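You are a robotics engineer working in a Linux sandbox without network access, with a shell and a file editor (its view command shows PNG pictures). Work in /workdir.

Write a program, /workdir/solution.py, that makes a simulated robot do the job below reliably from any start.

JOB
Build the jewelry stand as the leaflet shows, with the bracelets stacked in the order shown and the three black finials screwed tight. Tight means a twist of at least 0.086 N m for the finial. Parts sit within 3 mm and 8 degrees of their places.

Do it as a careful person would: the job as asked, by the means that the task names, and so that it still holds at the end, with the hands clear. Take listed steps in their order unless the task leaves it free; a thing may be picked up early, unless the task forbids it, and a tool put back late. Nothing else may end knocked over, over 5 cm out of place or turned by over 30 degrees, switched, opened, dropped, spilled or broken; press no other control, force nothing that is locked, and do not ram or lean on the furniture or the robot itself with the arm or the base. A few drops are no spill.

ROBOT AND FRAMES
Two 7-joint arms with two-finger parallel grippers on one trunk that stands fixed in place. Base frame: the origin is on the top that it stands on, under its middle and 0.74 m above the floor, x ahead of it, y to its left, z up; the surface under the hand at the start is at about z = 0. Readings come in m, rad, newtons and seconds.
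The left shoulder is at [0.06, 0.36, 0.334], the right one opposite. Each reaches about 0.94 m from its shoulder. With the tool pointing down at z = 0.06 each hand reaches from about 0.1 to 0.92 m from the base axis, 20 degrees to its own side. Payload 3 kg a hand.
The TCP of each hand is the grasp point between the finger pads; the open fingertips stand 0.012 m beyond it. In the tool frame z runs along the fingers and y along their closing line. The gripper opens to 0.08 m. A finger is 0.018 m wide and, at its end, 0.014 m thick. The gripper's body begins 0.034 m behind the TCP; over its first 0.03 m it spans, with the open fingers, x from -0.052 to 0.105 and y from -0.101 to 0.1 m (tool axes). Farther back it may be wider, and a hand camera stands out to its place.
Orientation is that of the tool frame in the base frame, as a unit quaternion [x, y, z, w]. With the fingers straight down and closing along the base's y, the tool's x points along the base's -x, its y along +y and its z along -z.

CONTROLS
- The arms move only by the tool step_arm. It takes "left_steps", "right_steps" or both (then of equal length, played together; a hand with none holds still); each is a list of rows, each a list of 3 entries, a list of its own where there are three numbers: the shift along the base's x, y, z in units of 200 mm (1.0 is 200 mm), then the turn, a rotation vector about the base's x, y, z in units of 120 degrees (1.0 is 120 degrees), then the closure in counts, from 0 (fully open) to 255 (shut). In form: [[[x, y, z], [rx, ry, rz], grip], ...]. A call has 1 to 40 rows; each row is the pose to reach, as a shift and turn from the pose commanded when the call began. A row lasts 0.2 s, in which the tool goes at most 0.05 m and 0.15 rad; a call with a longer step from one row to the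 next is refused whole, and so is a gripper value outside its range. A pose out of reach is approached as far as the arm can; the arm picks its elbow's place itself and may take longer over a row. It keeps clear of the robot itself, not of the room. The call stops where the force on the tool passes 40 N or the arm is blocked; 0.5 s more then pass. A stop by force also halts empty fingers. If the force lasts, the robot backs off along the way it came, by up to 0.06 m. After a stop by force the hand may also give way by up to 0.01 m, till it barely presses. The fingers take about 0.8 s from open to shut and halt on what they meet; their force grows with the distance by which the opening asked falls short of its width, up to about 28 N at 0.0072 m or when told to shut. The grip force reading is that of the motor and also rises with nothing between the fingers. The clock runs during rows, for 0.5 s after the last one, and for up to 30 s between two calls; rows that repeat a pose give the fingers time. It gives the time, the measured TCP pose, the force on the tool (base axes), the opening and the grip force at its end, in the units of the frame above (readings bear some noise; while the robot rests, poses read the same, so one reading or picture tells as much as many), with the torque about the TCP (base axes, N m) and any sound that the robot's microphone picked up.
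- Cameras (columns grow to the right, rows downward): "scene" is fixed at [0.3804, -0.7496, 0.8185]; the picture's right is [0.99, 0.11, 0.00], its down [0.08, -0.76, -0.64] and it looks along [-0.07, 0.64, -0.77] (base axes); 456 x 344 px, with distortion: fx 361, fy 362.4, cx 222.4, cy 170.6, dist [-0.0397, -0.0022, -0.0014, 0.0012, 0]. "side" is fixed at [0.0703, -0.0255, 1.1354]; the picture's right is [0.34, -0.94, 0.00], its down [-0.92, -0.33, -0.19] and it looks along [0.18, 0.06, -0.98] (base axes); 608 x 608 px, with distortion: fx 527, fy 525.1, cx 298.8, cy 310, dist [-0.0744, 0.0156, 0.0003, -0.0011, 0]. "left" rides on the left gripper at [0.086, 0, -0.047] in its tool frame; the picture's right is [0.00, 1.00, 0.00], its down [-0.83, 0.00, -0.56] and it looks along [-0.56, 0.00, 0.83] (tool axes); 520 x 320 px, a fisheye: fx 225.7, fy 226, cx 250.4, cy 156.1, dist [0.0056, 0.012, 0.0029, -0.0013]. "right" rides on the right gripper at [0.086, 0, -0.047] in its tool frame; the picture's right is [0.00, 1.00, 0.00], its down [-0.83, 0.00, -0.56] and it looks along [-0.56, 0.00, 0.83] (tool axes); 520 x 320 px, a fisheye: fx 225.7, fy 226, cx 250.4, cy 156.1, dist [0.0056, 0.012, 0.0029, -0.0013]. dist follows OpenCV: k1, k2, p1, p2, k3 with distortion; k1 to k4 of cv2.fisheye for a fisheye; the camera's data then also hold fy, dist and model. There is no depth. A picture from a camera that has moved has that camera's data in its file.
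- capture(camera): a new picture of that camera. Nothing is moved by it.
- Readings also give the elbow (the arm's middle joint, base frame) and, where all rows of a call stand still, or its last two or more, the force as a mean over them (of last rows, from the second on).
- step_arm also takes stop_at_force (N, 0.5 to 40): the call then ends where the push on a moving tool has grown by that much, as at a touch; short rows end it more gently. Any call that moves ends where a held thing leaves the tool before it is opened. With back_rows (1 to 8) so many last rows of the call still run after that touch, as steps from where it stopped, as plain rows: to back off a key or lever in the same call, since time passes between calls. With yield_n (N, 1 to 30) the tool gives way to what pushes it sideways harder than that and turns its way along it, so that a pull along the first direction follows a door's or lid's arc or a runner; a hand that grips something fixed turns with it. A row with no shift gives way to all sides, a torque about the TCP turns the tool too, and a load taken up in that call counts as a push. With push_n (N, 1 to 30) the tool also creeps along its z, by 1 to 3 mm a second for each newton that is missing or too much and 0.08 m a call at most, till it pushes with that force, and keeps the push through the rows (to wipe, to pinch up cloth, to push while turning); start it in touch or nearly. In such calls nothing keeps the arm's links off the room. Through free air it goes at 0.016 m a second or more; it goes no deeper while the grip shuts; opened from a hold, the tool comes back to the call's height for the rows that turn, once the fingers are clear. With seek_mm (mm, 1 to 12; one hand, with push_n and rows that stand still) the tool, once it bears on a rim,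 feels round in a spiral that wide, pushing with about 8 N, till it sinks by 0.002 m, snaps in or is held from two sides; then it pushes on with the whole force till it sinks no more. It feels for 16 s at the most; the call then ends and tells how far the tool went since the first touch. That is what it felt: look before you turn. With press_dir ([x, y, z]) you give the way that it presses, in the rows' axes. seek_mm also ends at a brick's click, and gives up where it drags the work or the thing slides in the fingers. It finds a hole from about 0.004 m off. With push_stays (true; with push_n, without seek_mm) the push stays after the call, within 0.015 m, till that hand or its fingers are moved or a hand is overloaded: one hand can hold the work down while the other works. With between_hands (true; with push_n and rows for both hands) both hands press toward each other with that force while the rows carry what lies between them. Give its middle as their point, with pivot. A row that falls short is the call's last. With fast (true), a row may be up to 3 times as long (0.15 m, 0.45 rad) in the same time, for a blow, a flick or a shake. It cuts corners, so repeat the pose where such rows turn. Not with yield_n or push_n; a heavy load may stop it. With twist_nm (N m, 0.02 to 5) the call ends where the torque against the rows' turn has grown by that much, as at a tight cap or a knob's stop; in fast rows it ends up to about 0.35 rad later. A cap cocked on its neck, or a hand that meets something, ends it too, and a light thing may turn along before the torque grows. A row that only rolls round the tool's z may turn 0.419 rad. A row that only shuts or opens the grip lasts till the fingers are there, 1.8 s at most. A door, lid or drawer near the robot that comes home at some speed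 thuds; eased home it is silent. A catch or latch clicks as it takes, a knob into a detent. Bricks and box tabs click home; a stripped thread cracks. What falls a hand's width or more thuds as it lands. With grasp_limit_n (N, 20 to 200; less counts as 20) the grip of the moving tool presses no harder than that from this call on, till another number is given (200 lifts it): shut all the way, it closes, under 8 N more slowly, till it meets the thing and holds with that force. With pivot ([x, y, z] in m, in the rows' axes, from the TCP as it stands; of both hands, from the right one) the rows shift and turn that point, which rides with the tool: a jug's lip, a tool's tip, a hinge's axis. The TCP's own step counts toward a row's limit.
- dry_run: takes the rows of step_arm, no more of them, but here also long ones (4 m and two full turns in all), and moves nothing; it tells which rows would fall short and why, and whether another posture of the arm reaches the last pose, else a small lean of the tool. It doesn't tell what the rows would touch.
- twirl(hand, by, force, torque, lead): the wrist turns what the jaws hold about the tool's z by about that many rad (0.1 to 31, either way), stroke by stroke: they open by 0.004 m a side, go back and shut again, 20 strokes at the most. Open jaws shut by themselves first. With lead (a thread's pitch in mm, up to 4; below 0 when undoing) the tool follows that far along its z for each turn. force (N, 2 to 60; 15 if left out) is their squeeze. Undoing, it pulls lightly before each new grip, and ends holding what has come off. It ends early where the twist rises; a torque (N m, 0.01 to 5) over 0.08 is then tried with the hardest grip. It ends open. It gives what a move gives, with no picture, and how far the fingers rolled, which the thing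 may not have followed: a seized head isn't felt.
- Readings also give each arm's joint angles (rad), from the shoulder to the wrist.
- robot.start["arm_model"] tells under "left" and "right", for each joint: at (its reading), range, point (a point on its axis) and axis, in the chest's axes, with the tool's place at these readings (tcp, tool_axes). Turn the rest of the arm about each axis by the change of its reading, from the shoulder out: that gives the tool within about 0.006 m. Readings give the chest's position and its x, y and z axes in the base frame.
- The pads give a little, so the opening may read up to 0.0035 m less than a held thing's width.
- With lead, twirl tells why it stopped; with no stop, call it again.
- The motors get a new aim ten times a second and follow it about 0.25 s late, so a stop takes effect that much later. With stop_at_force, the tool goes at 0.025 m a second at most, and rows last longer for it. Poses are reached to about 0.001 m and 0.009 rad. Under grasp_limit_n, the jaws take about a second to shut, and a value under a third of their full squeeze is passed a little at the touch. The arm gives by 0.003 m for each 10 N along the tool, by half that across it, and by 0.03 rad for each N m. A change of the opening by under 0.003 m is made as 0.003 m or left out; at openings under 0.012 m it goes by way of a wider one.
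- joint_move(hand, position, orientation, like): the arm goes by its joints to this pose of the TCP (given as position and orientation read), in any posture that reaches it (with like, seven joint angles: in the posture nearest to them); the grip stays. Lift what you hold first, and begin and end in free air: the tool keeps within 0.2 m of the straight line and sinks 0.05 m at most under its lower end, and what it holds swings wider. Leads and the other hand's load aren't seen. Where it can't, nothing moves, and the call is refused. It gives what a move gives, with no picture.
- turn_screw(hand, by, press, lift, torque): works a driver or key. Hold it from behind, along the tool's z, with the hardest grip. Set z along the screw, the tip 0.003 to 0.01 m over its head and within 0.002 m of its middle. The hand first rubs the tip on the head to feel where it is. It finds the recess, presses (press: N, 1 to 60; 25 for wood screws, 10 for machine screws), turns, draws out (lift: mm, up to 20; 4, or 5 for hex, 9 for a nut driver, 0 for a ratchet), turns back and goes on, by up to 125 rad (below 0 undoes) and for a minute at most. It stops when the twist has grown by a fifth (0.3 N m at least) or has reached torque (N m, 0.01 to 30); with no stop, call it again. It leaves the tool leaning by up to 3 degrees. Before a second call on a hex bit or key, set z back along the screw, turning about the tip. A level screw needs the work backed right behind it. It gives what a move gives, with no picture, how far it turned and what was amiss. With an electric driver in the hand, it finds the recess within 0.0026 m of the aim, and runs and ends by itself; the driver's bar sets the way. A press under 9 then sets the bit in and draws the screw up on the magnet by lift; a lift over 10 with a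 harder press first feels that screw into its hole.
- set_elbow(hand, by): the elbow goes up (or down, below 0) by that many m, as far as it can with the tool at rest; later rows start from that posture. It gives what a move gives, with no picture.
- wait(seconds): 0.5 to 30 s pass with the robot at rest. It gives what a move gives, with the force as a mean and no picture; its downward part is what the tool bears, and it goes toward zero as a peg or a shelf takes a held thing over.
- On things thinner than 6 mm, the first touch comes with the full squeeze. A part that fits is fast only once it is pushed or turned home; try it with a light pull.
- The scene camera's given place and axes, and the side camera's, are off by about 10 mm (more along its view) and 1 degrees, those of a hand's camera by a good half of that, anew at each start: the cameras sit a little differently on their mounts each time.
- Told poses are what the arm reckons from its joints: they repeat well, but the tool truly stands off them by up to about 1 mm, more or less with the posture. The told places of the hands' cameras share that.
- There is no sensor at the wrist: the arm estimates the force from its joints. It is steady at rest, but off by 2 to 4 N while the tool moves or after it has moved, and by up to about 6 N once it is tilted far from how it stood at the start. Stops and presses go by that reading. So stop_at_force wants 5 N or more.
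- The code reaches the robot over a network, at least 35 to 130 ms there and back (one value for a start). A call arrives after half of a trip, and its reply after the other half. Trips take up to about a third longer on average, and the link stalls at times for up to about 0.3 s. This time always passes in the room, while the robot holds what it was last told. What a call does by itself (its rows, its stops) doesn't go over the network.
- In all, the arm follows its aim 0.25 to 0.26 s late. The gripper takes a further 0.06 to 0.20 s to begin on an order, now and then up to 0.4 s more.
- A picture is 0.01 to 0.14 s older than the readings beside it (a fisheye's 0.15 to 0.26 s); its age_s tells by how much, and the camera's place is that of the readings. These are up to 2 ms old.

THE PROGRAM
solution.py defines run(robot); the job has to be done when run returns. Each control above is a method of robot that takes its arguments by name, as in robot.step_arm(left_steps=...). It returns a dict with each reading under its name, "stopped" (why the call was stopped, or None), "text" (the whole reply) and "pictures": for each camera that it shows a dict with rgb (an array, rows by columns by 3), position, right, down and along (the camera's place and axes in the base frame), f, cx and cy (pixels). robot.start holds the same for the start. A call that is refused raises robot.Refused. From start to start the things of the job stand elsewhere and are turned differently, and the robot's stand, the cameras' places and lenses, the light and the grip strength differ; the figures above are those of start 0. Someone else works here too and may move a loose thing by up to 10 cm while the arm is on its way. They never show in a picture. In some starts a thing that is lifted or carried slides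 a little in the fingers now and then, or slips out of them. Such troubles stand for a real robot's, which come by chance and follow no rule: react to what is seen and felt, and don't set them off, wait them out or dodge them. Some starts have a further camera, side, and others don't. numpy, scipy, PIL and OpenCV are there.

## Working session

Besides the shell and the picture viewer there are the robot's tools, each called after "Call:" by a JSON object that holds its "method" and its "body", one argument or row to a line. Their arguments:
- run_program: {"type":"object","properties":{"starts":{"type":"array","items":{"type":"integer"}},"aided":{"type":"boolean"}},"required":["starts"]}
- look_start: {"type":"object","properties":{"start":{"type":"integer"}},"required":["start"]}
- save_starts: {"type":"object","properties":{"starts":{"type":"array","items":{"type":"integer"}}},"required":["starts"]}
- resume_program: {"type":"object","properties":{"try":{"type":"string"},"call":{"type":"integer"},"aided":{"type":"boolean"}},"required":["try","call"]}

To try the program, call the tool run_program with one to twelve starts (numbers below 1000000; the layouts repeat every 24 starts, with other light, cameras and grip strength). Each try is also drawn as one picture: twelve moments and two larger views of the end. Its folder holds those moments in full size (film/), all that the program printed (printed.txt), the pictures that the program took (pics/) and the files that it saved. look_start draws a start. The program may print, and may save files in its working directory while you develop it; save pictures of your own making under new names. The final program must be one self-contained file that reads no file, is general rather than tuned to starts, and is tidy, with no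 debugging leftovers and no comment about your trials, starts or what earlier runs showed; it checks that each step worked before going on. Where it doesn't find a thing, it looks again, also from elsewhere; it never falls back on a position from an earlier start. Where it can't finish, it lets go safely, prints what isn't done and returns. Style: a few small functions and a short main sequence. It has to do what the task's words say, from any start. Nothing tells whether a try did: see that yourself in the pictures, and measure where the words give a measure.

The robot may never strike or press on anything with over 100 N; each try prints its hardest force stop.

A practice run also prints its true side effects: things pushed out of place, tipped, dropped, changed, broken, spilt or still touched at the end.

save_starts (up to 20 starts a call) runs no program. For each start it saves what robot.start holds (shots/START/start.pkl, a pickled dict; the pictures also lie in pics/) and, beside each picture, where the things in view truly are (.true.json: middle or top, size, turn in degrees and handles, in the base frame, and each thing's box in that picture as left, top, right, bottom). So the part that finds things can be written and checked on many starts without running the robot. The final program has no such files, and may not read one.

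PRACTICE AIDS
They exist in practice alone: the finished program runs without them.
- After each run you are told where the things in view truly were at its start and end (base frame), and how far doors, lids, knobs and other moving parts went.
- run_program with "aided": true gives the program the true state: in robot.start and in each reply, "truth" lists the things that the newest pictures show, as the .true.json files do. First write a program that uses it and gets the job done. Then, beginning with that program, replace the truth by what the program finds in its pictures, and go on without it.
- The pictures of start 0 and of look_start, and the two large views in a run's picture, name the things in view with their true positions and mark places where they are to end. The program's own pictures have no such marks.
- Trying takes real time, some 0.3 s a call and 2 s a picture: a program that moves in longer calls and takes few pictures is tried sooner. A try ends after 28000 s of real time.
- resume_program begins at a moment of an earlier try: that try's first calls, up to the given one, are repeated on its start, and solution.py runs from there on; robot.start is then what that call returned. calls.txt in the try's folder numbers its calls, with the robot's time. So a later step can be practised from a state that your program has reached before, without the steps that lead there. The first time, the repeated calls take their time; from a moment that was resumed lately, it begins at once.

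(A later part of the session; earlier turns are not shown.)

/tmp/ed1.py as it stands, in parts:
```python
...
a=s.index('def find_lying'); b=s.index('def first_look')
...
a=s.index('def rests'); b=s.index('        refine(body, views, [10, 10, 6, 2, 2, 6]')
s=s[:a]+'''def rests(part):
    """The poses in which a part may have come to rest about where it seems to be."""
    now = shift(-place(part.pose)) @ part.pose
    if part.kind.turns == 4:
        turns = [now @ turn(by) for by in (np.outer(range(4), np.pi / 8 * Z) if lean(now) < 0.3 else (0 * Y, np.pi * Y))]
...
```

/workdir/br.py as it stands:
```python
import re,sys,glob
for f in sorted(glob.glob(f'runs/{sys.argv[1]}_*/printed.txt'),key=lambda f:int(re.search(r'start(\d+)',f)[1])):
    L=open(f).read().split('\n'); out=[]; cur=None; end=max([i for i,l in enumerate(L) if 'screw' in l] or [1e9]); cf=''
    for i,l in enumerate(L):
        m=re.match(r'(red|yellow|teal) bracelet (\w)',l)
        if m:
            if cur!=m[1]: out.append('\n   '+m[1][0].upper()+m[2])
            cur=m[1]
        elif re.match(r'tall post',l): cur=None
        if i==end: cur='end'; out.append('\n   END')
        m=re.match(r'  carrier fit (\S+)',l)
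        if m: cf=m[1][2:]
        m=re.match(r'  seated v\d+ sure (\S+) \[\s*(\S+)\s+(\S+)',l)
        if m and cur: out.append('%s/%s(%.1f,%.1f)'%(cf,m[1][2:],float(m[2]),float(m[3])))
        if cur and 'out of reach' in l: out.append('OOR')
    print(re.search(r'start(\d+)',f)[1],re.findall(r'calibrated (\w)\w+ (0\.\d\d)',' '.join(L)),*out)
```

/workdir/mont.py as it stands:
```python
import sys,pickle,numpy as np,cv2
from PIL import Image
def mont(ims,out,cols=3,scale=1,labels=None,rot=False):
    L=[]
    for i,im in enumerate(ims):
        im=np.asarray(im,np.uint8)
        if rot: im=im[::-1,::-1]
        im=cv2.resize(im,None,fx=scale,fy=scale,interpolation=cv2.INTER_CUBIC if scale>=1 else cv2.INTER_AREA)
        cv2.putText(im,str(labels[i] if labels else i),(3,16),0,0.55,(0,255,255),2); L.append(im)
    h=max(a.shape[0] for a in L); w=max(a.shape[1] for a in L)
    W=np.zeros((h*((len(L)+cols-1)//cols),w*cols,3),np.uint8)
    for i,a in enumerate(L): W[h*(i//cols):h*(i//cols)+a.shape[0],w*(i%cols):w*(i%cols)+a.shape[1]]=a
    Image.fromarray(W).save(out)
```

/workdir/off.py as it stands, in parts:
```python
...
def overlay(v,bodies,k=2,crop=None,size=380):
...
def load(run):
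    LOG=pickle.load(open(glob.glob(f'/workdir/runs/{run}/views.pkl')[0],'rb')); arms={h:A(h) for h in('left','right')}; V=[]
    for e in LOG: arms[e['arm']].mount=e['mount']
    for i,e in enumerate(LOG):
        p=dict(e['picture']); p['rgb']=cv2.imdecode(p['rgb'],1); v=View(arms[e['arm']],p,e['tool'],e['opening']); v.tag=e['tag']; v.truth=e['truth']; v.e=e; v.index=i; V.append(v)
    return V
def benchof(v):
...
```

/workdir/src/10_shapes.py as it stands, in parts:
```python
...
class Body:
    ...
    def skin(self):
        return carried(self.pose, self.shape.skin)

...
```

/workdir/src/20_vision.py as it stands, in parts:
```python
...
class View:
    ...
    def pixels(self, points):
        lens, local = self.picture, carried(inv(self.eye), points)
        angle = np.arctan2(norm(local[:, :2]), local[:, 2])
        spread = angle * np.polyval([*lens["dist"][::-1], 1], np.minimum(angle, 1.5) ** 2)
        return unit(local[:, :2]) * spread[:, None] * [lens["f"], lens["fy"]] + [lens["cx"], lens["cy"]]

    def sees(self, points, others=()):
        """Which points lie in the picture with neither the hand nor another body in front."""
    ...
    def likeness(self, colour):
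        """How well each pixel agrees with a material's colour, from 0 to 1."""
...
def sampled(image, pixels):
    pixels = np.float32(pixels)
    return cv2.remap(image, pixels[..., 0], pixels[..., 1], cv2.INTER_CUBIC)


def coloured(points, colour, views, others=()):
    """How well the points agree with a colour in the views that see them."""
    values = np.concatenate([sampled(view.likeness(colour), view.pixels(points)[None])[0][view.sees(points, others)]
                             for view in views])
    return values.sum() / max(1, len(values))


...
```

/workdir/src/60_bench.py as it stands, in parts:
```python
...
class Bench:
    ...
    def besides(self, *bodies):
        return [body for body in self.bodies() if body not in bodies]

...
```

Call:
{"method": "run_program", "body": {
  "starts": [96,97,98,99,100,101,102,103,104,105,106,107]
}}

```text
start 96: the program ran to its end; ended at 1855 s after 1062 calls; force stops 0; side effects: none; picture: runs/047_start96/film.png
truly, at the start (base frame, m): marble base middle [0.346, -0.05, 0.026], turned -90.0 degrees; bracelet column middle [0.404, -0.26, 0.042], turned -34.0 degrees; resin bracelet middle [0.218, -0.394, 0.014], turned 129.0 degrees; resin bracelet middle [0.198, -0.276, 0.012], turned 176.0 degrees; resin bracelet middle [0.479, -0.406, 0.014], turned -68.0 degrees; ring cone middle [0.399, 0.16, 0.035], turned -177.0 degrees; ring cone middle [0.447, -0.054, 0.035], turned 84.0 degrees; earring cup middle [0.464, -0.125, 0.015], turned -90.0 degrees; tall brass post middle [0.441, 0.205, 0.111], turned -90.0 degrees; necklace bar middle [0.306, 0.36, 0.01], turned 42.0 degrees; medium brass post middle [0.441, 0.26, 0.091], turned -90.0 degrees; necklace bar middle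 [0.384, 0.299, 0.015], turned -84.0 degrees; short brass post middle [0.441, 0.15, 0.071], turned -90.0 degrees; necklace bar middle [0.197, -0.013, 0.013], turned 62.0 degrees; finial middle [0.213, 0.393, 0.012], turned 94.0 degrees; finial middle [0.209, 0.218, 0.016], turned -105.0 degrees
truly, at the end (base frame, m): marble base middle [0.346, -0.05, 0.026], turned -90.0 degrees; bracelet column middle [0.321, 0.038, 0.06], turned 88.0 degrees; resin bracelet middle [0.321, 0.037, 0.032], turned -64.0 degrees; resin bracelet middle [0.32, 0.038, 0.048], turned -48.0 degrees; resin bracelet middle [0.321, 0.039, 0.064], turned -96.0 degrees; ring cone middle [0.315, -0.086, 0.053], turned -68.0 degrees; ring cone middle [0.315, -0.038, 0.053], turned 124.0 degrees; earring cup middle [0.319, -0.147, 0.027], turned -61.0 degrees; tall brass post middle [0.394, 0.04, 0.129], turned 93.0 degrees; necklace bar middle [0.394, 0.04, 0.223], turned 90.0 degrees; medium brass post middle [0.394, -0.05, 0.109], turned 180.0 degrees; necklace bar middle [0.394, -0.14, 0.143], turned 90.0 degrees; short brass post middle [0.394, -0.14, 0.089], turned -88.0 degrees; necklace bar middle [0.394, -0.05, 0.183], turned 90.0 degrees; finial middle [0.394, -0.14, 0.155], turned -5.0 degrees; finial middle [0.394, 0.04, 0.235], turned 128.0 degrees

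start 97: the program ran to its end; ended at 2334 s after 1266 calls; force stops 0; side effects: none; picture: runs/047_start97/film.png
truly, at the start (base frame, m): marble base middle [0.346, -0.05, 0.026], turned -90.0 degrees; bracelet column middle [0.46, -0.202, 0.042], turned 9.0 degrees; resin bracelet middle [0.211, -0.428, 0.012], turned -135.0 degrees; resin bracelet middle [0.237, -0.282, 0.014], turned -153.0 degrees; resin bracelet middle [0.357, -0.411, 0.014], turned -35.0 degrees; ring cone middle [0.479, 0.069, 0.035], turned -19.0 degrees; ring cone middle [0.374, -0.254, 0.035], turned 9.0 degrees; earring cup middle [0.464, -0.125, 0.015], turned -90.0 degrees; tall brass post middle [0.441, 0.205, 0.111], turned -90.0 degrees; necklace bar middle [0.466, 0.353, 0.015], turned -100.0 degrees; medium brass post middle [0.441, 0.26, 0.091], turned -90.0 degrees; necklace bar middle [0.187, 0.341, 0.009], turned 81.0 degrees; short brass post middle [0.441, 0.15, 0.071], turned -90.0 degrees; necklace bar middle [0.198, 0.007, 0.012], turned -108.0 degrees; finial middle [0.257, 0.198, 0.018], turned 93.0 degrees; finial middle [0.332, 0.395, 0.012], turned 177.0 degrees
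truly, at the end (base frame, m): marble base middle [0.346, -0.05, 0.026], turned -90.0 degrees; bracelet column middle [0.321, 0.038, 0.06], turned 37.0 degrees; resin bracelet middle [0.321, 0.038, 0.032], turned 64.0 degrees; resin bracelet middle [0.32, 0.037, 0.048], turned -78.0 degrees; resin bracelet middle [0.321, 0.038, 0.064], turned 24.0 degrees; ring cone middle [0.314, -0.086, 0.053], turned 51.0 degrees; ring cone middle [0.314, -0.038, 0.053], turned -14.0 degrees; earring cup middle [0.318, -0.148, 0.027], turned 167.0 degrees; tall brass post middle [0.394, 0.04, 0.129], turned 93.0 degrees; necklace bar middle [0.394, -0.14, 0.143], turned -92.0 degrees; medium brass post middle [0.394, -0.05, 0.109], turned -178.0 degrees; necklace bar middle [0.394, 0.04, 0.223], turned 89.0 degrees; short brass post middle [0.394, -0.14, 0.089], turned -88.0 degrees; necklace bar middle [0.394, -0.05, 0.183], turned -91.0 degrees; finial middle [0.394, -0.14, 0.155], turned 83.0 degrees; finial middle [0.394, -0.05, 0.195], turned 138.0 degrees

start 98: the program ran to its end; ended at 1861 s after 1056 calls; force stops 0; side effects: none; picture: runs/047_start98/film.png
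truly, at the start (base frame, m): marble base middle [0.346, -0.05, 0.026], turned -90.0 degrees; bracelet column middle [0.456, -0.27, 0.042], turned -21.0 degrees; resin bracelet middle [0.275, -0.397, 0.014], turned -32.0 degrees; resin bracelet middle [0.286, -0.265, 0.014], turned -90.0 degrees; resin bracelet middle [0.457, -0.392, 0.014], turned -136.0 degrees; ring cone middle [0.401, 0.15, 0.035], turned -129.0 degrees; ring cone middle [0.485, 0.088, 0.035], turned 102.0 degrees; earring cup middle [0.464, -0.125, 0.015], turned -90.0 degrees; tall brass post middle [0.441, 0.205, 0.111], turned -90.0 degrees; necklace bar middle [0.469, 0.31, 0.015], turned 167.0 degrees; medium brass post middle [0.441, 0.26, 0.091], turned -90.0 degrees; necklace bar middle [0.239, 0.368, 0.01], turned 45.0 degrees; short brass post middle [0.441, 0.15, 0.071], turned -90.0 degrees; necklace bar middle [0.356, 0.19, 0.023], turned -90.0 degrees; finial middle [0.21, 0.149, 0.016], turned -3.0 degrees; finial middle [0.249, 0.099, 0.018], turned 96.0 degrees
truly, at the end (base frame, m): marble base middle [0.346, -0.05, 0.026], turned -90.0 degrees; bracelet column middle [0.321, 0.038, 0.06], turned -137.0 degrees; resin bracelet middle [0.32, 0.038, 0.032], turned 72.0 degrees; resin bracelet middle [0.321, 0.038, 0.048], turned 14.0 degrees; resin bracelet middle [0.321, 0.038, 0.064], turned 130.0 degrees; ring cone middle [0.315, -0.086, 0.053], turned -32.0 degrees; ring cone middle [0.314, -0.038, 0.053], turned 155.0 degrees; earring cup middle [0.318, -0.148, 0.027], turned -30.0 degrees; tall brass post middle [0.394, 0.04, 0.129], turned 92.0 degrees; necklace bar middle [0.394, -0.05, 0.183], turned 89.0 degrees; medium brass post middle [0.394, -0.05, 0.109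], turned -177.0 degrees; necklace bar middle [0.394, 0.04, 0.223], turned -90.0 degrees; short brass post middle [0.394, -0.14, 0.089], turned -88.0 degrees; necklace bar middle [0.395, -0.14, 0.143], turned -92.0 degrees; finial middle [0.394, -0.14, 0.155], turned -90.0 degrees; finial middle [0.394, 0.04, 0.235], turned 34.0 degrees

start 99: the program ran to its end; ended at 1641 s after 914 calls; force stops 0; side effects: none; picture: runs/047_start99/film.png
truly, at the start (base frame, m): marble base middle [0.3, 0.041, 0.026], turned -76.0 degrees; bracelet column middle [0.394, -0.161, 0.042], turned 121.0 degrees; resin bracelet middle [0.182, -0.235, 0.011], turned -59.0 degrees; resin bracelet middle [0.286, -0.165, 0.014], turned -90.0 degrees; resin bracelet middle [0.337, -0.376, 0.012], turned -96.0 degrees; ring cone middle [0.473, 0.143, 0.035], turned -136.0 degrees; ring cone middle [0.46, 0.064, 0.035], turned -112.0 degrees; earring cup middle [0.464, -0.025, 0.015], turned -90.0 degrees; tall brass post middle [0.441, 0.305, 0.111], turned -90.0 degrees; necklace bar middle [0.328, 0.486, 0.013], turned -64.0 degrees; medium brass post middle [0.441, 0.36, 0.091], turned -90.0 degrees; necklace bar middle [0.339, 0.294, 0.023], turned 134.0 degrees; short brass post middle [0.441, 0.25, 0.071], turned -90.0 degrees; necklace bar middle [0.199, 0.263, 0.009], turned -86.0 degrees; finial middle [0.409, 0.437, 0.018], turned 40.0 degrees; finial middle [0.461, 0.442, 0.018], turned -85.0 degrees
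truly, at the end (base frame, m): marble base middle [0.3, 0.041, 0.026], turned -76.0 degrees; bracelet column middle [0.254, 0.121, 0.06], turned 91.0 degrees; resin bracelet middle [0.253, 0.12, 0.032], turned -105.0 degrees; resin bracelet middle [0.254, 0.12, 0.048], turned -77.0 degrees; resin bracelet middle [0.254, 0.12, 0.064], turned -36.0 degrees; ring cone middle [0.278, -0.001, 0.053], turned 178.0 degrees; ring cone middle [0.266, 0.045, 0.053], turned 157.0 degrees; earring cup middle [0.297, -0.06, 0.027], turned -2.0 degrees; tall brass post middle [0.325, 0.14, 0.128], turned -166.0 degrees; necklace bar middle [0.346, 0.053, 0.183], turned -76.0 degrees; medium brass post middle [0.347, 0.053, 0.108], turned -163.0 degrees; necklace bar middle [0.368, -0.035, 0.143], turned 102.0 degrees; short brass post middle [0.368, -0.035, 0.088], turned -164.0 degrees; necklace bar middle [0.325, 0.14, 0.223], turned 104.0 degrees; finial middle [0.347, 0.053, 0.195], turned 122.0 degrees; finial middle [0.368, -0.035, 0.155], turned -17.0 degrees

start 100: the program ran to its end; ended at 1908 s after 1056 calls; force stops 0; side effects: none; picture: runs/047_start100/film.png
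truly, at the start (base frame, m): marble base middle [0.346, 0.05, 0.026], turned -90.0 degrees; bracelet column middle [0.423, -0.175, 0.042], turned -4.0 degrees; resin bracelet middle [0.201, -0.307, 0.012], turned -153.0 degrees; resin bracelet middle [0.233, -0.191, 0.014], turned 156.0 degrees; resin bracelet middle [0.408, -0.314, 0.014], turned 140.0 degrees; ring cone middle [0.479, 0.26, 0.035], turned -148.0 degrees; ring cone middle [0.466, 0.195, 0.035], turned 0.0 degrees; earring cup middle [0.464, -0.025, 0.015], turned -90.0 degrees; tall brass post middle [0.441, 0.305, 0.111], turned -90.0 degrees; necklace bar middle [0.316, 0.48, 0.012], turned 145.0 degrees; medium brass post middle [0.441, 0.36, 0.091], turned -90.0 degrees; necklace bar middle [0.48, 0.357, 0.015], turned 101.0 degrees; short brass post middle [0.441, 0.25, 0.071], turned -90.0 degrees; necklace bar middle [0.329, 0.354, 0.02], turned -59.0 degrees; finial middle [0.405, 0.343, 0.018], turned 148.0 degrees; finial middle [0.249, 0.305, 0.018], turned -166.0 degrees
truly, at the end (base frame, m): marble base middle [0.346, 0.05, 0.026], turned -90.0 degrees; bracelet column middle [0.32, 0.138, 0.06], turned -112.0 degrees; resin bracelet middle [0.321, 0.138, 0.032], turned 26.0 degrees; resin bracelet middle [0.321, 0.138, 0.048], turned -173.0 degrees; resin bracelet middle [0.321, 0.138, 0.064], turned 21.0 degrees; ring cone middle [0.314, 0.014, 0.053], turned 126.0 degrees; ring cone middle [0.314, 0.062, 0.053], turned -6.0 degrees; earring cup middle [0.318, -0.047, 0.027], turned -76.0 degrees; tall brass post middle [0.394, 0.14, 0.129], turned 93.0 degrees; necklace bar middle [0.394, -0.04, 0.143], turned -91.0 degrees; medium brass post middle [0.394, 0.05, 0.109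], turned -180.0 degrees; necklace bar middle [0.394, 0.05, 0.183], turned 90.0 degrees; short brass post middle [0.394, -0.04, 0.089], turned -178.0 degrees; necklace bar middle [0.394, 0.14, 0.223], turned 89.0 degrees; finial middle [0.394, -0.04, 0.155], turned 53.0 degrees; finial middle [0.394, 0.14, 0.235], turned 177.0 degrees

start 101: the program ran to its end; ended at 1824 s after 1075 calls; force stops 0; side effects: none; picture: runs/047_start101/film.png
truly, at the start (base frame, m): marble base middle [0.346, -0.05, 0.026], turned -90.0 degrees; bracelet column middle [0.467, -0.212, 0.042], turned 108.0 degrees; resin bracelet middle [0.225, -0.391, 0.014], turned -36.0 degrees; resin bracelet middle [0.224, -0.259, 0.014], turned -53.0 degrees; resin bracelet middle [0.354, -0.347, 0.014], turned -90.0 degrees; ring cone middle [0.454, -0.04, 0.035], turned -145.0 degrees; ring cone middle [0.308, -0.224, 0.035], turned 98.0 degrees; earring cup middle [0.464, -0.125, 0.015], turned -90.0 degrees; tall brass post middle [0.441, 0.205, 0.111], turned -90.0 degrees; necklace bar middle [0.226, 0.231, 0.019], turned -160.0 degrees; medium brass post middle [0.441, 0.26, 0.091], turned -90.0 degrees; necklace bar middle [0.196, 0.114, 0.012], turned -73.0 degrees; short brass post middle [0.441, 0.15, 0.071], turned -90.0 degrees; necklace bar middle [0.245, 0.322, 0.015], turned -125.0 degrees; finial middle [0.328, 0.363, 0.012], turned -161.0 degrees; finial middle [0.401, 0.207, 0.018], turned 66.0 degrees
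truly, at the end (base frame, m): marble base middle [0.346, -0.05, 0.026], turned -90.0 degrees; bracelet column middle [0.32, 0.037, 0.06], turned -114.0 degrees; resin bracelet middle [0.32, 0.038, 0.032], turned 22.0 degrees; resin bracelet middle [0.321, 0.037, 0.048], turned 8.0 degrees; resin bracelet middle [0.32, 0.038, 0.064], turned -18.0 degrees; ring cone middle [0.314, -0.038, 0.053], turned -73.0 degrees; ring cone middle [0.314, -0.086, 0.053], turned -83.0 degrees; earring cup middle [0.318, -0.148, 0.027], turned -12.0 degrees; tall brass post middle [0.394, 0.04, 0.129], turned -88.0 degrees; necklace bar middle [0.394, 0.039, 0.223], turned -89.0 degrees; medium brass post middle [0.394, -0.05, 0.109], turned -177.0 degrees; necklace bar middle [0.394, -0.14, 0.143], turned -90.0 degrees; short brass post middle [0.394, -0.14, 0.089], turned -88.0 degrees; necklace bar middle [0.394, -0.05, 0.183], turned 89.0 degrees; finial middle [0.394, -0.14, 0.155], turned 103.0 degrees; finial middle [0.394, 0.04, 0.235], turned 56.0 degrees

start 102: the program ran to its end; ended at 1868 s after 1023 calls; force stops 0; side effects: none; picture: runs/047_start102/film.png
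truly, at the start (base frame, m): marble base middle [0.252, 0.108, 0.026], turned 90.0 degrees; bracelet column middle [0.407, -0.121, 0.042], turned 178.0 degrees; resin bracelet middle [0.236, -0.23, 0.014], turned -90.0 degrees; resin bracelet middle [0.11, -0.215, 0.008], turned -92.0 degrees; resin bracelet middle [0.332, -0.221, 0.014], turned -173.0 degrees; ring cone middle [0.43, 0.252, 0.035], turned 11.0 degrees; ring cone middle [0.302, -0.11, 0.035], turned 166.0 degrees; earring cup middle [0.389, -0.001, 0.015], turned -122.0 degrees; tall brass post middle [0.391, 0.355, 0.111], turned -90.0 degrees; necklace bar middle [0.301, 0.551, 0.009], turned -178.0 degrees; medium brass post middle [0.391, 0.41, 0.091], turned -90.0 degrees; necklace bar middle [0.296, 0.362, 0.021], turned 31.0 degrees; short brass post middle [0.391, 0.3, 0.071], turned -90.0 degrees; necklace bar middle [0.461, 0.463, 0.009], turned -98.0 degrees; finial middle [0.193, 0.55, 0.012], turned 11.0 degrees; finial middle [0.379, 0.472, 0.018], turned -80.0 degrees
truly, at the end (base frame, m): marble base middle [0.252, 0.108, 0.026], turned 90.0 degrees; bracelet column middle [0.278, 0.02, 0.06], turned 88.0 degrees; resin bracelet middle [0.277, 0.02, 0.032], turned -13.0 degrees; resin bracelet middle [0.278, 0.02, 0.048], turned 37.0 degrees; resin bracelet middle [0.278, 0.02, 0.064], turned 42.0 degrees; ring cone middle [0.285, 0.144, 0.053], turned -50.0 degrees; ring cone middle [0.284, 0.096, 0.053], turned -100.0 degrees; earring cup middle [0.282, 0.206, 0.027], turned 173.0 degrees; tall brass post middle [0.204, 0.018, 0.129], turned 179.0 degrees; necklace bar middle [0.205, 0.198, 0.143], turned 88.0 degrees; medium brass post middle [0.204, 0.108, 0.109],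 turned 180.0 degrees; necklace bar middle [0.203, 0.019, 0.223], turned 89.0 degrees; short brass post middle [0.205, 0.198, 0.089], turned -178.0 degrees; necklace bar middle [0.204, 0.108, 0.183], turned 90.0 degrees; finial middle [0.204, 0.108, 0.195], turned -61.0 degrees; finial middle [0.205, 0.198, 0.155], turned -88.0 degrees

start 103: the program ran to its end; ended at 1881 s after 1096 calls; force stops 0; side effects: none; picture: runs/047_start103/film.png
truly, at the start (base frame, m): marble base middle [0.346, 0.0, 0.026], turned -90.0 degrees; bracelet column middle [0.386, -0.198, 0.042], turned 130.0 degrees; resin bracelet middle [0.242, -0.347, 0.014], turned 60.0 degrees; resin bracelet middle [0.127, -0.211, 0.008], turned 59.0 degrees; resin bracelet middle [0.43, -0.361, 0.014], turned -128.0 degrees; ring cone middle [0.402, 0.187, 0.035], turned 14.0 degrees; ring cone middle [0.451, 0.031, 0.035], turned -55.0 degrees; earring cup middle [0.308, -0.198, 0.015], turned 0.0 degrees; tall brass post middle [0.441, 0.255, 0.111], turned -90.0 degrees; necklace bar middle [0.483, 0.384, 0.015], turned -35.0 degrees; medium brass post middle [0.441, 0.31, 0.091], turned -90.0 degrees; necklace bar middle [0.228, -0.011, 0.015], turned -102.0 degrees; short brass post middle [0.441, 0.2, 0.071], turned -90.0 degrees; necklace bar middle [0.328, 0.421, 0.009], turned 173.0 degrees; finial middle [0.489, 0.239, 0.018], turned 67.0 degrees; finial middle [0.385, 0.354, 0.018], turned -159.0 degrees
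truly, at the end (base frame, m): marble base middle [0.346, 0.0, 0.026], turned -90.0 degrees; bracelet column middle [0.32, 0.088, 0.06], turned -179.0 degrees; resin bracelet middle [0.321, 0.089, 0.032], turned 100.0 degrees; resin bracelet middle [0.321, 0.088, 0.048], turned 133.0 degrees; resin bracelet middle [0.321, 0.089, 0.064], turned 111.0 degrees; ring cone middle [0.314, -0.036, 0.053], turned 103.0 degrees; ring cone middle [0.314, 0.012, 0.053], turned -100.0 degrees; earring cup middle [0.318, -0.097, 0.027], turned 9.0 degrees; tall brass post middle [0.394, 0.09, 0.129], turned 90.0 degrees; necklace bar middle [0.394, -0.09, 0.143], turned 90.0 degrees; medium brass post middle [0.394, 0.0, 0.109], turned -177.0 degrees; necklace bar middle [0.394, 0.0, 0.183], turned -91.0 degrees; short brass post middle [0.394, -0.09, 0.089], turned -178.0 degrees; necklace bar middle [0.394, 0.09, 0.223], turned -90.0 degrees; finial middle [0.394, 0.0, 0.195], turned -30.0 degrees; finial middle [0.394, -0.09, 0.155], turned 88.0 degrees

start 104: the program ran to its end; ended at 1580 s after 929 calls; force stops 0; side effects: none; picture: runs/047_start104/film.png
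truly, at the start (base frame, m): marble base middle [0.268, 0.204, 0.026], turned -102.0 degrees; bracelet column middle [0.402, -0.01, 0.042], turned 86.0 degrees; resin bracelet middle [0.081, -0.159, 0.008], turned 117.0 degrees; resin bracelet middle [0.205, -0.012, 0.014], turned -171.0 degrees; resin bracelet middle [0.283, -0.119, 0.014], turned -21.0 degrees; ring cone middle [0.416, 0.354, 0.035], turned 109.0 degrees; ring cone middle [0.396, 0.246, 0.035], turned -72.0 degrees; earring cup middle [0.416, 0.172, 0.015], turned 169.0 degrees; tall brass post middle [0.391, 0.455, 0.111], turned -90.0 degrees; necklace bar middle [0.445, 0.573, 0.015], turned -92.0 degrees; medium brass post middle [0.391, 0.51, 0.091], turned -90.0 degrees; necklace bar middle [0.267, 0.571, 0.015], turned 174.0 degrees; short brass post middle [0.391, 0.4, 0.071], turned -90.0 degrees; necklace bar middle [0.155, 0.49, 0.014], turned 25.0 degrees; finial middle [0.26, 0.642, 0.012], turned -116.0 degrees; finial middle [0.44, 0.487, 0.018], turned -3.0 degrees
truly, at the end (base frame, m): marble base middle [0.268, 0.204, 0.026], turned -102.0 degrees; bracelet column middle [0.261, 0.295, 0.06], turned 180.0 degrees; resin bracelet middle [0.261, 0.296, 0.032], turned -139.0 degrees; resin bracelet middle [0.261, 0.296, 0.048], turned 89.0 degrees; resin bracelet middle [0.261, 0.295, 0.064], turned 13.0 degrees; ring cone middle [0.229, 0.176, 0.053], turned 164.0 degrees; ring cone middle [0.239, 0.223, 0.053], turned -81.0 degrees; earring cup middle [0.22, 0.114, 0.027], turned 112.0 degrees; tall brass post middle [0.334, 0.282, 0.129], turned -100.0 degrees; necklace bar middle [0.296, 0.106, 0.143], turned -104.0 degrees; medium brass post middle [0.315, 0.194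, 0.109], turned 80.0 degrees; necklace bar middle [0.315, 0.194, 0.183], turned 76.0 degrees; short brass post middle [0.296, 0.106, 0.089], turned 170.0 degrees; necklace bar middle [0.334, 0.282, 0.223], turned -103.0 degrees; finial middle [0.315, 0.194, 0.195], turned 37.0 degrees; finial middle [0.296, 0.106, 0.155], turned -116.0 degrees

start 105: the program ran to its end; ended at 1884 s after 1048 calls; force stops 0; side effects: none; picture: runs/047_start105/film.png
truly, at the start (base frame, m): marble base middle [0.346, -0.05, 0.026], turned -90.0 degrees; bracelet column middle [0.466, -0.196, 0.042], turned -87.0 degrees; resin bracelet middle [0.199, -0.402, 0.012], turned 161.0 degrees; resin bracelet middle [0.264, -0.269, 0.014], turned 33.0 degrees; resin bracelet middle [0.401, -0.343, 0.014], turned -54.0 degrees; ring cone middle [0.452, 0.051, 0.035], turned 140.0 degrees; ring cone middle [0.399, 0.144, 0.035], turned 165.0 degrees; earring cup middle [0.46, -0.08, 0.015], turned -2.0 degrees; tall brass post middle [0.441, 0.205, 0.111], turned -90.0 degrees; necklace bar middle [0.222, 0.163, 0.015], turned -46.0 degrees; medium brass post middle [0.441, 0.26, 0.091], turned -90.0 degrees; necklace bar middle [0.48, 0.327, 0.015], turned 39.0 degrees; short brass post middle [0.441, 0.15, 0.071], turned -90.0 degrees; necklace bar middle [0.226, 0.045, 0.015], turned 79.0 degrees; finial middle [0.226, 0.388, 0.012], turned -73.0 degrees; finial middle [0.295, 0.247, 0.018], turned 78.0 degrees
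truly, at the end (base frame, m): marble base middle [0.346, -0.05, 0.026], turned -90.0 degrees; bracelet column middle [0.32, 0.038, 0.06], turned 9.0 degrees; resin bracelet middle [0.321, 0.039, 0.032], turned 57.0 degrees; resin bracelet middle [0.32, 0.038, 0.048], turned -2.0 degrees; resin bracelet middle [0.32, 0.038, 0.064], turned -26.0 degrees; ring cone middle [0.314, -0.038, 0.053], turned -144.0 degrees; ring cone middle [0.314, -0.086, 0.053], turned -139.0 degrees; earring cup middle [0.319, -0.148, 0.027], turned -33.0 degrees; tall brass post middle [0.394, 0.04, 0.129], turned -179.0 degrees; necklace bar middle [0.394, -0.05, 0.183], turned -90.0 degrees; medium brass post middle [0.394, -0.05, 0.109], turned 180.0 degrees; necklace bar middle [0.394, -0.14, 0.143], turned -91.0 degrees; short brass post middle [0.394, -0.14, 0.089], turned -87.0 degrees; necklace bar middle [0.394, 0.04, 0.223], turned 90.0 degrees; finial middle [0.394, -0.05, 0.195], turned -166.0 degrees; finial middle [0.394, 0.04, 0.235], turned -79.0 degrees

start 106: the program ran to its end; ended at 2165 s after 1204 calls; force stops 0; side effects: none; picture: runs/047_start106/film.png
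truly, at the start (base frame, m): marble base middle [0.243, -0.031, 0.026], turned 0.0 degrees; bracelet column middle [0.414, -0.319, 0.042], turned -96.0 degrees; resin bracelet middle [0.229, -0.454, 0.014], turned -90.0 degrees; resin bracelet middle [0.23, -0.339, 0.014], turned -90.0 degrees; resin bracelet middle [0.368, -0.511, 0.014], turned -136.0 degrees; ring cone middle [0.432, -0.05, 0.035], turned -176.0 degrees; ring cone middle [0.393, -0.133, 0.035], turned 78.0 degrees; earring cup middle [0.377, -0.233, 0.015], turned 18.0 degrees; tall brass post middle [0.386, 0.131, 0.111], turned -90.0 degrees; necklace bar middle [0.304, 0.274, 0.015], turned 87.0 degrees; medium brass post middle [0.386, 0.186, 0.091], turned -90.0 degrees; necklace bar middle [0.234, 0.32, 0.012], turned 67.0 degrees; short brass post middle [0.386, 0.076, 0.071], turned -90.0 degrees; necklace bar middle [0.347, 0.138, 0.015], turned -84.0 degrees; finial middle [0.372, 0.255, 0.018], turned 169.0 degrees; finial middle [0.188, 0.099, 0.018], turned 150.0 degrees
truly, at the end (base frame, m): marble base middle [0.242, -0.031, 0.026], turned 0.0 degrees; bracelet column middle [0.155, -0.057, 0.06], turned 23.0 degrees; resin bracelet middle [0.154, -0.056, 0.032], turned -108.0 degrees; resin bracelet middle [0.155, -0.057, 0.048], turned -49.0 degrees; resin bracelet middle [0.153, -0.056, 0.064], turned -123.0 degrees; ring cone middle [0.279, -0.063, 0.053], turned -177.0 degrees; ring cone middle [0.231, -0.063, 0.053], turned -165.0 degrees; earring cup middle [0.341, -0.059, 0.027], turned 92.0 degrees; tall brass post middle [0.152, 0.017, 0.129], turned 1.0 degrees; necklace bar middle [0.332, 0.018, 0.143], turned 180.0 degrees; medium brass post middle [0.242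, 0.017, 0.109], turned -88.0 degrees; necklace bar middle [0.242, 0.017, 0.183], turned 179.0 degrees; short brass post middle [0.332, 0.017, 0.089], turned -179.0 degrees; necklace bar middle [0.152, 0.016, 0.223], turned 180.0 degrees; finial middle [0.152, 0.017, 0.235], turned 147.0 degrees; finial middle [0.332, 0.017, 0.155], turned 71.0 degrees

start 107: the program ran to its end; ended at 1815 s after 967 calls; force stops 0; side effects: none; picture: runs/047_start107/film.png
truly, at the start (base frame, m): marble base middle [0.346, -0.1, 0.026], turned -90.0 degrees; bracelet column middle [0.441, -0.288, 0.042], turned 105.0 degrees; resin bracelet middle [0.286, -0.43, 0.014], turned -90.0 degrees; resin bracelet middle [0.257, -0.322, 0.014], turned 44.0 degrees; resin bracelet middle [0.46, -0.401, 0.014], turned 151.0 degrees; ring cone middle [0.467, 0.039, 0.035], turned -55.0 degrees; ring cone middle [0.462, -0.215, 0.035], turned 113.0 degrees; earring cup middle [0.467, -0.142, 0.015], turned -93.0 degrees; tall brass post middle [0.441, 0.155, 0.111], turned -90.0 degrees; necklace bar middle [0.237, 0.03, 0.015], turned 105.0 degrees; medium brass post middle [0.441, 0.21, 0.091], turned -90.0 degrees; necklace bar middle [0.334, 0.153, 0.023], turned -90.0 degrees; short brass post middle [0.441, 0.1, 0.071], turned -90.0 degrees; necklace bar middle [0.226, 0.208, 0.017], turned -40.0 degrees; finial middle [0.364, 0.256, 0.018], turned 115.0 degrees; finial middle [0.38, 0.132, 0.018], turned 151.0 degrees
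truly, at the end (base frame, m): marble base middle [0.346, -0.1, 0.026], turned -90.0 degrees; bracelet column middle [0.32, -0.012, 0.06], turned -105.0 degrees; resin bracelet middle [0.321, -0.012, 0.032], turned -17.0 degrees; resin bracelet middle [0.32, -0.013, 0.048], turned 73.0 degrees; resin bracelet middle [0.321, -0.011, 0.064], turned 35.0 degrees; ring cone middle [0.314, -0.136, 0.053], turned 35.0 degrees; ring cone middle [0.315, -0.088, 0.053], turned 126.0 degrees; earring cup middle [0.319, -0.198, 0.027], turned -35.0 degrees; tall brass post middle [0.394, -0.01, 0.129], turned 90.0 degrees; necklace bar middle [0.395, -0.01, 0.223], turned -90.0 degrees; medium brass post middle [0.394, -0.1, 0.109], turned -87.0 degrees; necklace bar middle [0.394, -0.1, 0.183], turned -90.0 degrees; short brass post middle [0.394, -0.19, 0.089], turned -87.0 degrees; necklace bar middle [0.394, -0.19, 0.143], turned 89.0 degrees; finial middle [0.394, -0.19, 0.155], turned 40.0 degrees; finial middle [0.394, -0.1, 0.195], turned 156.0 degrees
```

```bash
cd /workdir; cp -r src good047; for s in $(seq 96 107); do f=runs/047_start$s/printed.txt; echo "== $s screws $(grep -c 'screw' $f) tight $(grep -c '\* [0-9.]*\* screw' $f): $(grep -h 'Not done\|Trying\|turned over\|Traceback\|thud\|crack' $f | sed 's/Trying again: //' | cut -c1-90 | tr '\n' ';')"; done; python3 br.py 047 | grep -v "^   [RYT]"
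```

```text
== 96 screws 3 tight 3: 
== 97 screws 3 tight 3: the cup slipped out of the fingers.;the fingers missed the bar.;the fingers met something on their way down to the bar.;the fingers missed the bar.;the finial slipped out of the fingers.;
== 98 screws 3 tight 3: the red bracelet slipped out of the fingers.;
== 99 screws 3 tight 3: 
== 100 screws 3 tight 3: the column has moved.;
== 101 screws 3 tight 3: the column has moved.;something lies where the column was to be put down.;something lies where the column was to be put down.;the finial slipped out of the fingers.;
== 102 screws 3 tight 3: 
== 103 screws 3 tight 3: the right arm cannot get there.;
== 104 screws 3 tight 3: the finial has moved.;
== 105 screws 3 tight 3: the cup is not where it was.;the tall post slipped out of the fingers.;
== 106 screws 3 tight 3: the fitted teal bracelet is out of reach.;the fitted teal bracelet is out of reach.;the fitted teal bracelet is out of reach.;Not done: the fitted teal bracelet is out of reach.;the yellow bracelet does not show in the middle of the column.;the yellow bracelet does not show in the middle of the column.;the yellow bracelet does not show in the middle of the column.;
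== 107 screws 3 tight 3: 
96 [('l', '0.80'), ('r', '0.77'), ('l', '0.77'), ('r', '0.77')] 
   END 75/31(0.0,-0.9) 74/33(-0.9,-0.1) 75/33(-0.3,0.5)
97 [('l', '0.82'), ('r', '0.82'), ('l', '0.80'), ('r', '0.82')] 
   END 76/38(0.4,0.6) 76/33(-0.1,-0.3) 75/39(-0.2,0.4)
98 [('l', '0.77'), ('r', '0.77'), ('l', '0.72'), ('r', '0.77')] 
   END 72/36(-0.5,-0.0) 70/27(-0.2,-0.2) 73/34(0.5,0.6)
99 [('l', '0.78'), ('r', '0.82'), ('l', '0.77'), ('r', '0.82')] 
   END 76/26(-1.2,0.2) 75/29(-0.5,-0.7) 83/23(0.4,0.0)
100 [('l', '0.84'), ('r', '0.79'), ('l', '0.81'), ('r', '0.80')] 
   END 82/32(-0.1,0.1) 80/32(0.4,0.1) 80/34(0.9,0.3)
101 [('l', '0.80'), ('r', '0.74'), ('l', '0.78'), ('r', '0.75')] 
   END 74/37(-0.4,0.6) 73/31(0.3,-1.1) 72/27(-0.2,0.7)
102 [('l', '0.82'), ('r', '0.79'), ('l', '0.80'), ('r', '0.79')] 
   END 77/27(0.2,0.0) 75/38(0.5,0.3) 79/25(1.0,0.3)
103 [('l', '0.82'), ('r', '0.75'), ('l', '0.80'), ('r', '0.76')] 
   END 77/30(0.2,0.7) 78/30(0.8,0.4) 79/35(0.9,0.8)
104 [('l', '0.80'), ('r', '0.81'), ('l', '0.75'), ('r', '0.81')] 
   END 75/35(0.0,1.0) 72/34(-0.1,0.9) 85/23(-0.2,-0.5)
105 [('l', '0.80'), ('r', '0.79'), ('l', '0.76'), ('r', '0.80')] 
   END 72/28(-0.2,0.5) 71/25(-0.9,0.3) 73/34(-0.5,-0.2)
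106 [('l', '0.81'), ('r', '0.75'), ('l', '0.81'), ('r', '0.76')] 
   END 74/15(-0.5,0.6) 73/08(-0.1,0.6) 73/03(0.4,0.5) 74/03(0.4,0.3) 72/23(-0.2,0.5) 79/24(-1.1,1.1)
107 [('l', '0.82'), ('r', '0.78'), ('l', '0.78'), ('r', '0.78')] 
   END 69/31(0.2,-0.2) 70/27(-0.3,-0.3) 68/30(0.3,0.8)
```

```bash
cd /workdir && grep -n -B7 -A7 "missed the bar\|met something" runs/047_start97/printed.txt | grep -v "carrier\|peck\|leaflet fit\|base gain" | cut -c1-170; echo ------; grep -n -B8 -A16 "column has moved" runs/047_start101/printed.txt | grep -v "carrier\|peck\|leaflet fit\|base gain"| cut -c1-170; grep -n -A22 -m1 "something lies" runs/047_start101/printed.txt | grep -v "carrier\|peck\|leaflet fit\|base gain"| cut -c1-170; echo -----; grep -n -B7 -A3 "cannot get there" runs/047_start103/printed.txt | cut -c1-250
```

```text
164-  seated v148 sure 0.35 [-0.07  0.13  0.33] 
165-bar left [190.07 339.23  12.55]
166-  settle v149 fit 0.58 lean 92.6 off flat 18.7 [187.6  341.48   9.28]
167-  hover v153 sure 0.34 pitch 42
168-  gripped [-0.36  0.39  0.13 -0.08  0.27  0.1 ] [2.6 0.  3.4] 0.0 False
169:Trying again: the fingers missed the bar.
172-  stock bar 0.01 fini 0.64 fini 0.63 fini 0.64
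173-  seen bar 0.17 [175. 354.  10.] 5; 0.03 [180. 413.  12.] 2; 0.03 [167. 290.  14.] 4;
174-bar left [174.77 353.99   9.97]
175-  settle v160 fit 0.66 lean 89.7 off flat 18.0 [172.68 355.06   9.06]
176-  shoves 90 cramp now 5.87
177-  shoves 2 cramp now 6.88
178-  hover v164 sure 0.52 pitch 42
179-  pushed False [10.62 38.56  0.  ] [ 9.91 36.67 -0.34] [-1.7 -2.6  3. ]
180-bar left [181.32 385.87   9.06]
181-  settle v165 fit 0.59 lean 89.5 off flat 18.8 [176.76 383.45   9.86]
182-  hover v169 sure 0.42 pitch 49
183:Trying again: the fingers met something on their way down to the bar.
186-  stock fini 0.58 fini 0.58 fini 0.57 bar 0.64
187-bar left [176.76 383.45   9.86]
188-  settle v176 fit 0.63 lean 89.4 off flat 18.0 [176.22 386.01   9.06]
189-  hover v180 sure 0.35 pitch 50
190-  gripped [ 7.14  0.71  2.41  0.17 -0.21  1.47] [12.3 -7.3  9.9] 0.0123 False
191:Trying again: the fingers missed the bar.
194-  stock fini 0.61 fini 0.58 fini 0.60 bar 0.14
195-  seen bar 0.26 [180. 403.  13.] 5; 0.06 [126. 384.  10.] 2;
196-bar left [180.24 403.32  12.68]
197-  settle v187 fit 0.55 lean 89.8 off flat 18.4 [179.91 406.52   9.4 ]
198-  hover v191 sure 0.29 pitch 44
------
27-  hold v27 fit 0.86 alt 0.80 w 26.7 [-0.02  0.26 -0.68 -0.13 -0.    0.03] 
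31-  seated v29 sure 0.45 [-0.12  0.34  0.32] 
32-column right [ 467.69 -211.87   41.36]
33-  settle v30 fit 0.77 lean 0.3 off flat 0.8 [ 466.96 -211.89   42.58]
34-  hover v32 sure 0.00 pitch -0
35:Trying again: the column has moved.
38-  stock tall 0.60 medi 0.69 shor 0.60 colu 0.03 cup 0.74 red  0.67 yell 0.87 teal 0.76 bar 0.72 bar 0.77 bar 0.74 fini 0.58 fini 0.46 fini 0.44
39-  seen column 0.20 [ 404. -229.   39.] 4; 0.08 [ 406. -236.   26.] 93;
40-cup right [ 464.46 -124.73   15.06]
42-  settle v39 fit 0.73 lean 0.2 off flat 1.1 [ 463.93 -124.72   15.99]
43-  hover v43 sure 0.37 pitch -0
44-  gripped [-0.29  0.02  0.1   0.33  0.15 -0.13] [-0.1 -0.7  1.1] 0.0525 True
45-  hold v44 fit 0.84 alt 0.77 w 52.5 [ 0.74  0.22 -1.33  0.14 -0.17  0.  ] 
46-  hold v45 fit 0.79 alt 0.73 w 52.5 [ 0.75  0.14 -1.28  0.17 -0.19  0.01] 
50-  seated v47 sure 0.48 [0.21 0.08 0.51] 
51-column right [ 403.73 -228.58   38.53]
58:Trying again: something lies where the column was to be put down.
61-  stock tall 0.61 medi 0.65 shor 0.62 red  0.67 yell 0.88 teal 0.77 bar 0.73 bar 0.79 bar 0.76 fini 0.60 fini 0.49 fini 0.48 colu 0.00
62-  hold v61 fit 0.32 alt 0.22 w 52.2 [ 0.21  0.24 -0.51 -0.01  0.11  0.  ] 
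63-  set down [ 456.85 -275.08   63.3 ] lean 0 20.870755078075163
64-Trying again: something lies where the column was to be put down.
67-  stock tall 0.67 medi 0.70 shor 0.66 red  0.67 yell 0.88 teal 0.77 bar 0.71 bar 0.78 bar 0.72 fini 0.57 fini 0.50 fini 0.52 colu 0.00
68-  hold v68 fit 0.30 alt 0.30 w 52.2 [ 0.18  0.27  3.1  -0.05  0.06 -0.  ] SLID
69-  set down [ 432.15 -275.24   59.5 ] lean 0 21.09734187453495
70-column right [ 432.15 -275.24   42.  ]
71-  settle v69 fit 0.65 lean 0.4 off flat 1.1 [ 432.93 -275.17   41.13]
72-  hover v73 sure 0.33 pitch 0
73-  gripped [-0.19  0.04 -0.1  -0.26 -0.19  0.02] [-0.3 -1.1  0. ] 0.0532 True
74-  hold v74 fit 0.87 alt 0.81 w 53.2 [ 0.38  0.33 -0.81 -0.12  0.02  0.01] 
75-  hold v75 fit 0.84 alt 0.78 w 53.2 [ 0.59  0.35 -1.2  -0.09  0.04  0.01] 
79-  seated v77 sure 0.47 [-0.47 -0.42  0.56] 
80-red bracelet right [ 225.46 -391.35   14.15]
-----
35-  !! refused right [ 0.76 -0.26  0.25  2.77  1.05  0.27 -1.33] [-0.21  0.44  0.77  2.82 -0.55 -0.29 -0.54] [-0.42  0.62  1.25  2.8   0.68 -0.3  -1.59]
36-  !! refused right [ 0.7  -0.26  0.29  2.77  1.1   0.31 -1.44] [-0.21  0.44  0.77  2.82 -0.55 -0.29 -0.54] [-0.41  0.61  1.25  2.81  0.67 -0.3  -1.58]
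37-  !! refused right [ 0.66 -0.27  0.33  2.78  1.14  0.34 -1.51] [-0.21  0.44  0.77  2.82 -0.55 -0.29 -0.54] [-0.41  0.61  1.24  2.81  0.63 -0.29 -1.55]
38-  !! refused right [ 0.62 -0.27  0.36  2.78  1.17  0.36 -1.56] [-0.21  0.44  0.77  2.82 -0.55 -0.29 -0.54] [-0.41  0.6   1.23  2.81  0.61 -0.29 -1.53]
39-  !! refused right [ 0.62 -0.27  0.35  2.79  1.18  0.37 -1.6 ] [-0.21  0.44  0.77  2.82 -0.55 -0.29 -0.54] [-0.41  0.61  1.24  2.81  0.63 -0.29 -1.55]
40-  !! refused right [ 0.62 -0.27  0.34  2.79  1.18  0.38 -1.62] [-0.21  0.44  0.77  2.82 -0.55 -0.29 -0.54] [-0.41  0.61  1.24  2.81  0.65 -0.29 -1.56]
41-  !! refused right [ 0.62 -0.27  0.34  2.8   1.18  0.38 -1.64] [-0.21  0.44  0.77  2.82 -0.55 -0.29 -0.54] [-0.41  0.61  1.25  2.81  0.66 -0.3  -1.57]
42:Trying again: the right arm cannot get there.
43-  base gain False [-0.05 -0.41 -0.    0.   -0.   -0.05]
44-  leaflet fit 0.87 [-0.46  0.31 -0.04] [-0.46  0.25]
45-  stock tall 0.69 medi 0.74 shor 0.62 colu 0.67 cone 0.00 cup 0.65 red  0.66 yell 0.95 teal 0.70 bar 0.69 bar 0.64 bar 0.70 fini 0.41 fini 0.58 fini 0.42
```

```bash
cd /workdir && grep "seated" runs/047_start106/printed.txt | tail -6; cat > t32.py <<'E'
from off import *
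V=load(sys.argv[1]); ims=[]; 
for i0 in map(int,sys.argv[2:]):
  row=[];row2=[]
  for i in range(i0,i0+4):
    v=V[i]; b=benchof(v); p=[p for p in b.fitted if p.kind.name.startswith('yellow')][0]
    row.append(overlay(v,[],3,p,300)); m=v.likeness('yellow'); sh=v.sees(p.skin,b.besides(p)); print(i,sh.sum(),'%.2f'%coloured(p.skin,'yellow',[v],b.besides(p)), np.median(sampled(np.float32(v.picture['rgb']),v.pixels(p.skin[sh])[None])[0],0))
  ims.append(np.hstack(row))
cv2.imwrite('v/a.png',np.vstack(ims)[...,::-1])
E
i=$(grep "seated" runs/047_start106/printed.txt | tail -4 | head -1 | sed 's/.* v\([0-9]*\) .*/\1/'); python3 t32.py 047_start106 $((i-4)) $i
```

```text
  seated v198 sure 0.15 [-0.48  0.6   0.02] 
  seated v202 sure 0.08 [-0.15  0.61  0.09] 
  seated v206 sure 0.03 [0.43 0.47 0.11] 
  seated v210 sure 0.03 [0.37 0.27 0.12] 
  seated v214 sure 0.23 [-0.2   0.45 -0.21] 
  seated v218 sure 0.24 [-1.14  1.11  0.75] 
202 206 0.24 [173.7 131.3  75.6]
203 202 0.10 [155.2 121.   80.4]
204 204 0.17 [159.3 123.   71.6]
205 192 0.15 [170.  133.9  87.6]
206 208 0.24 [168.6 129.2  72.3]
207 210 0.10 [153.3 123.1  79.3]
208 223 0.00 [134.4 117.3  85.6]
209 211 0.00 [112.   94.   75.5]
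```

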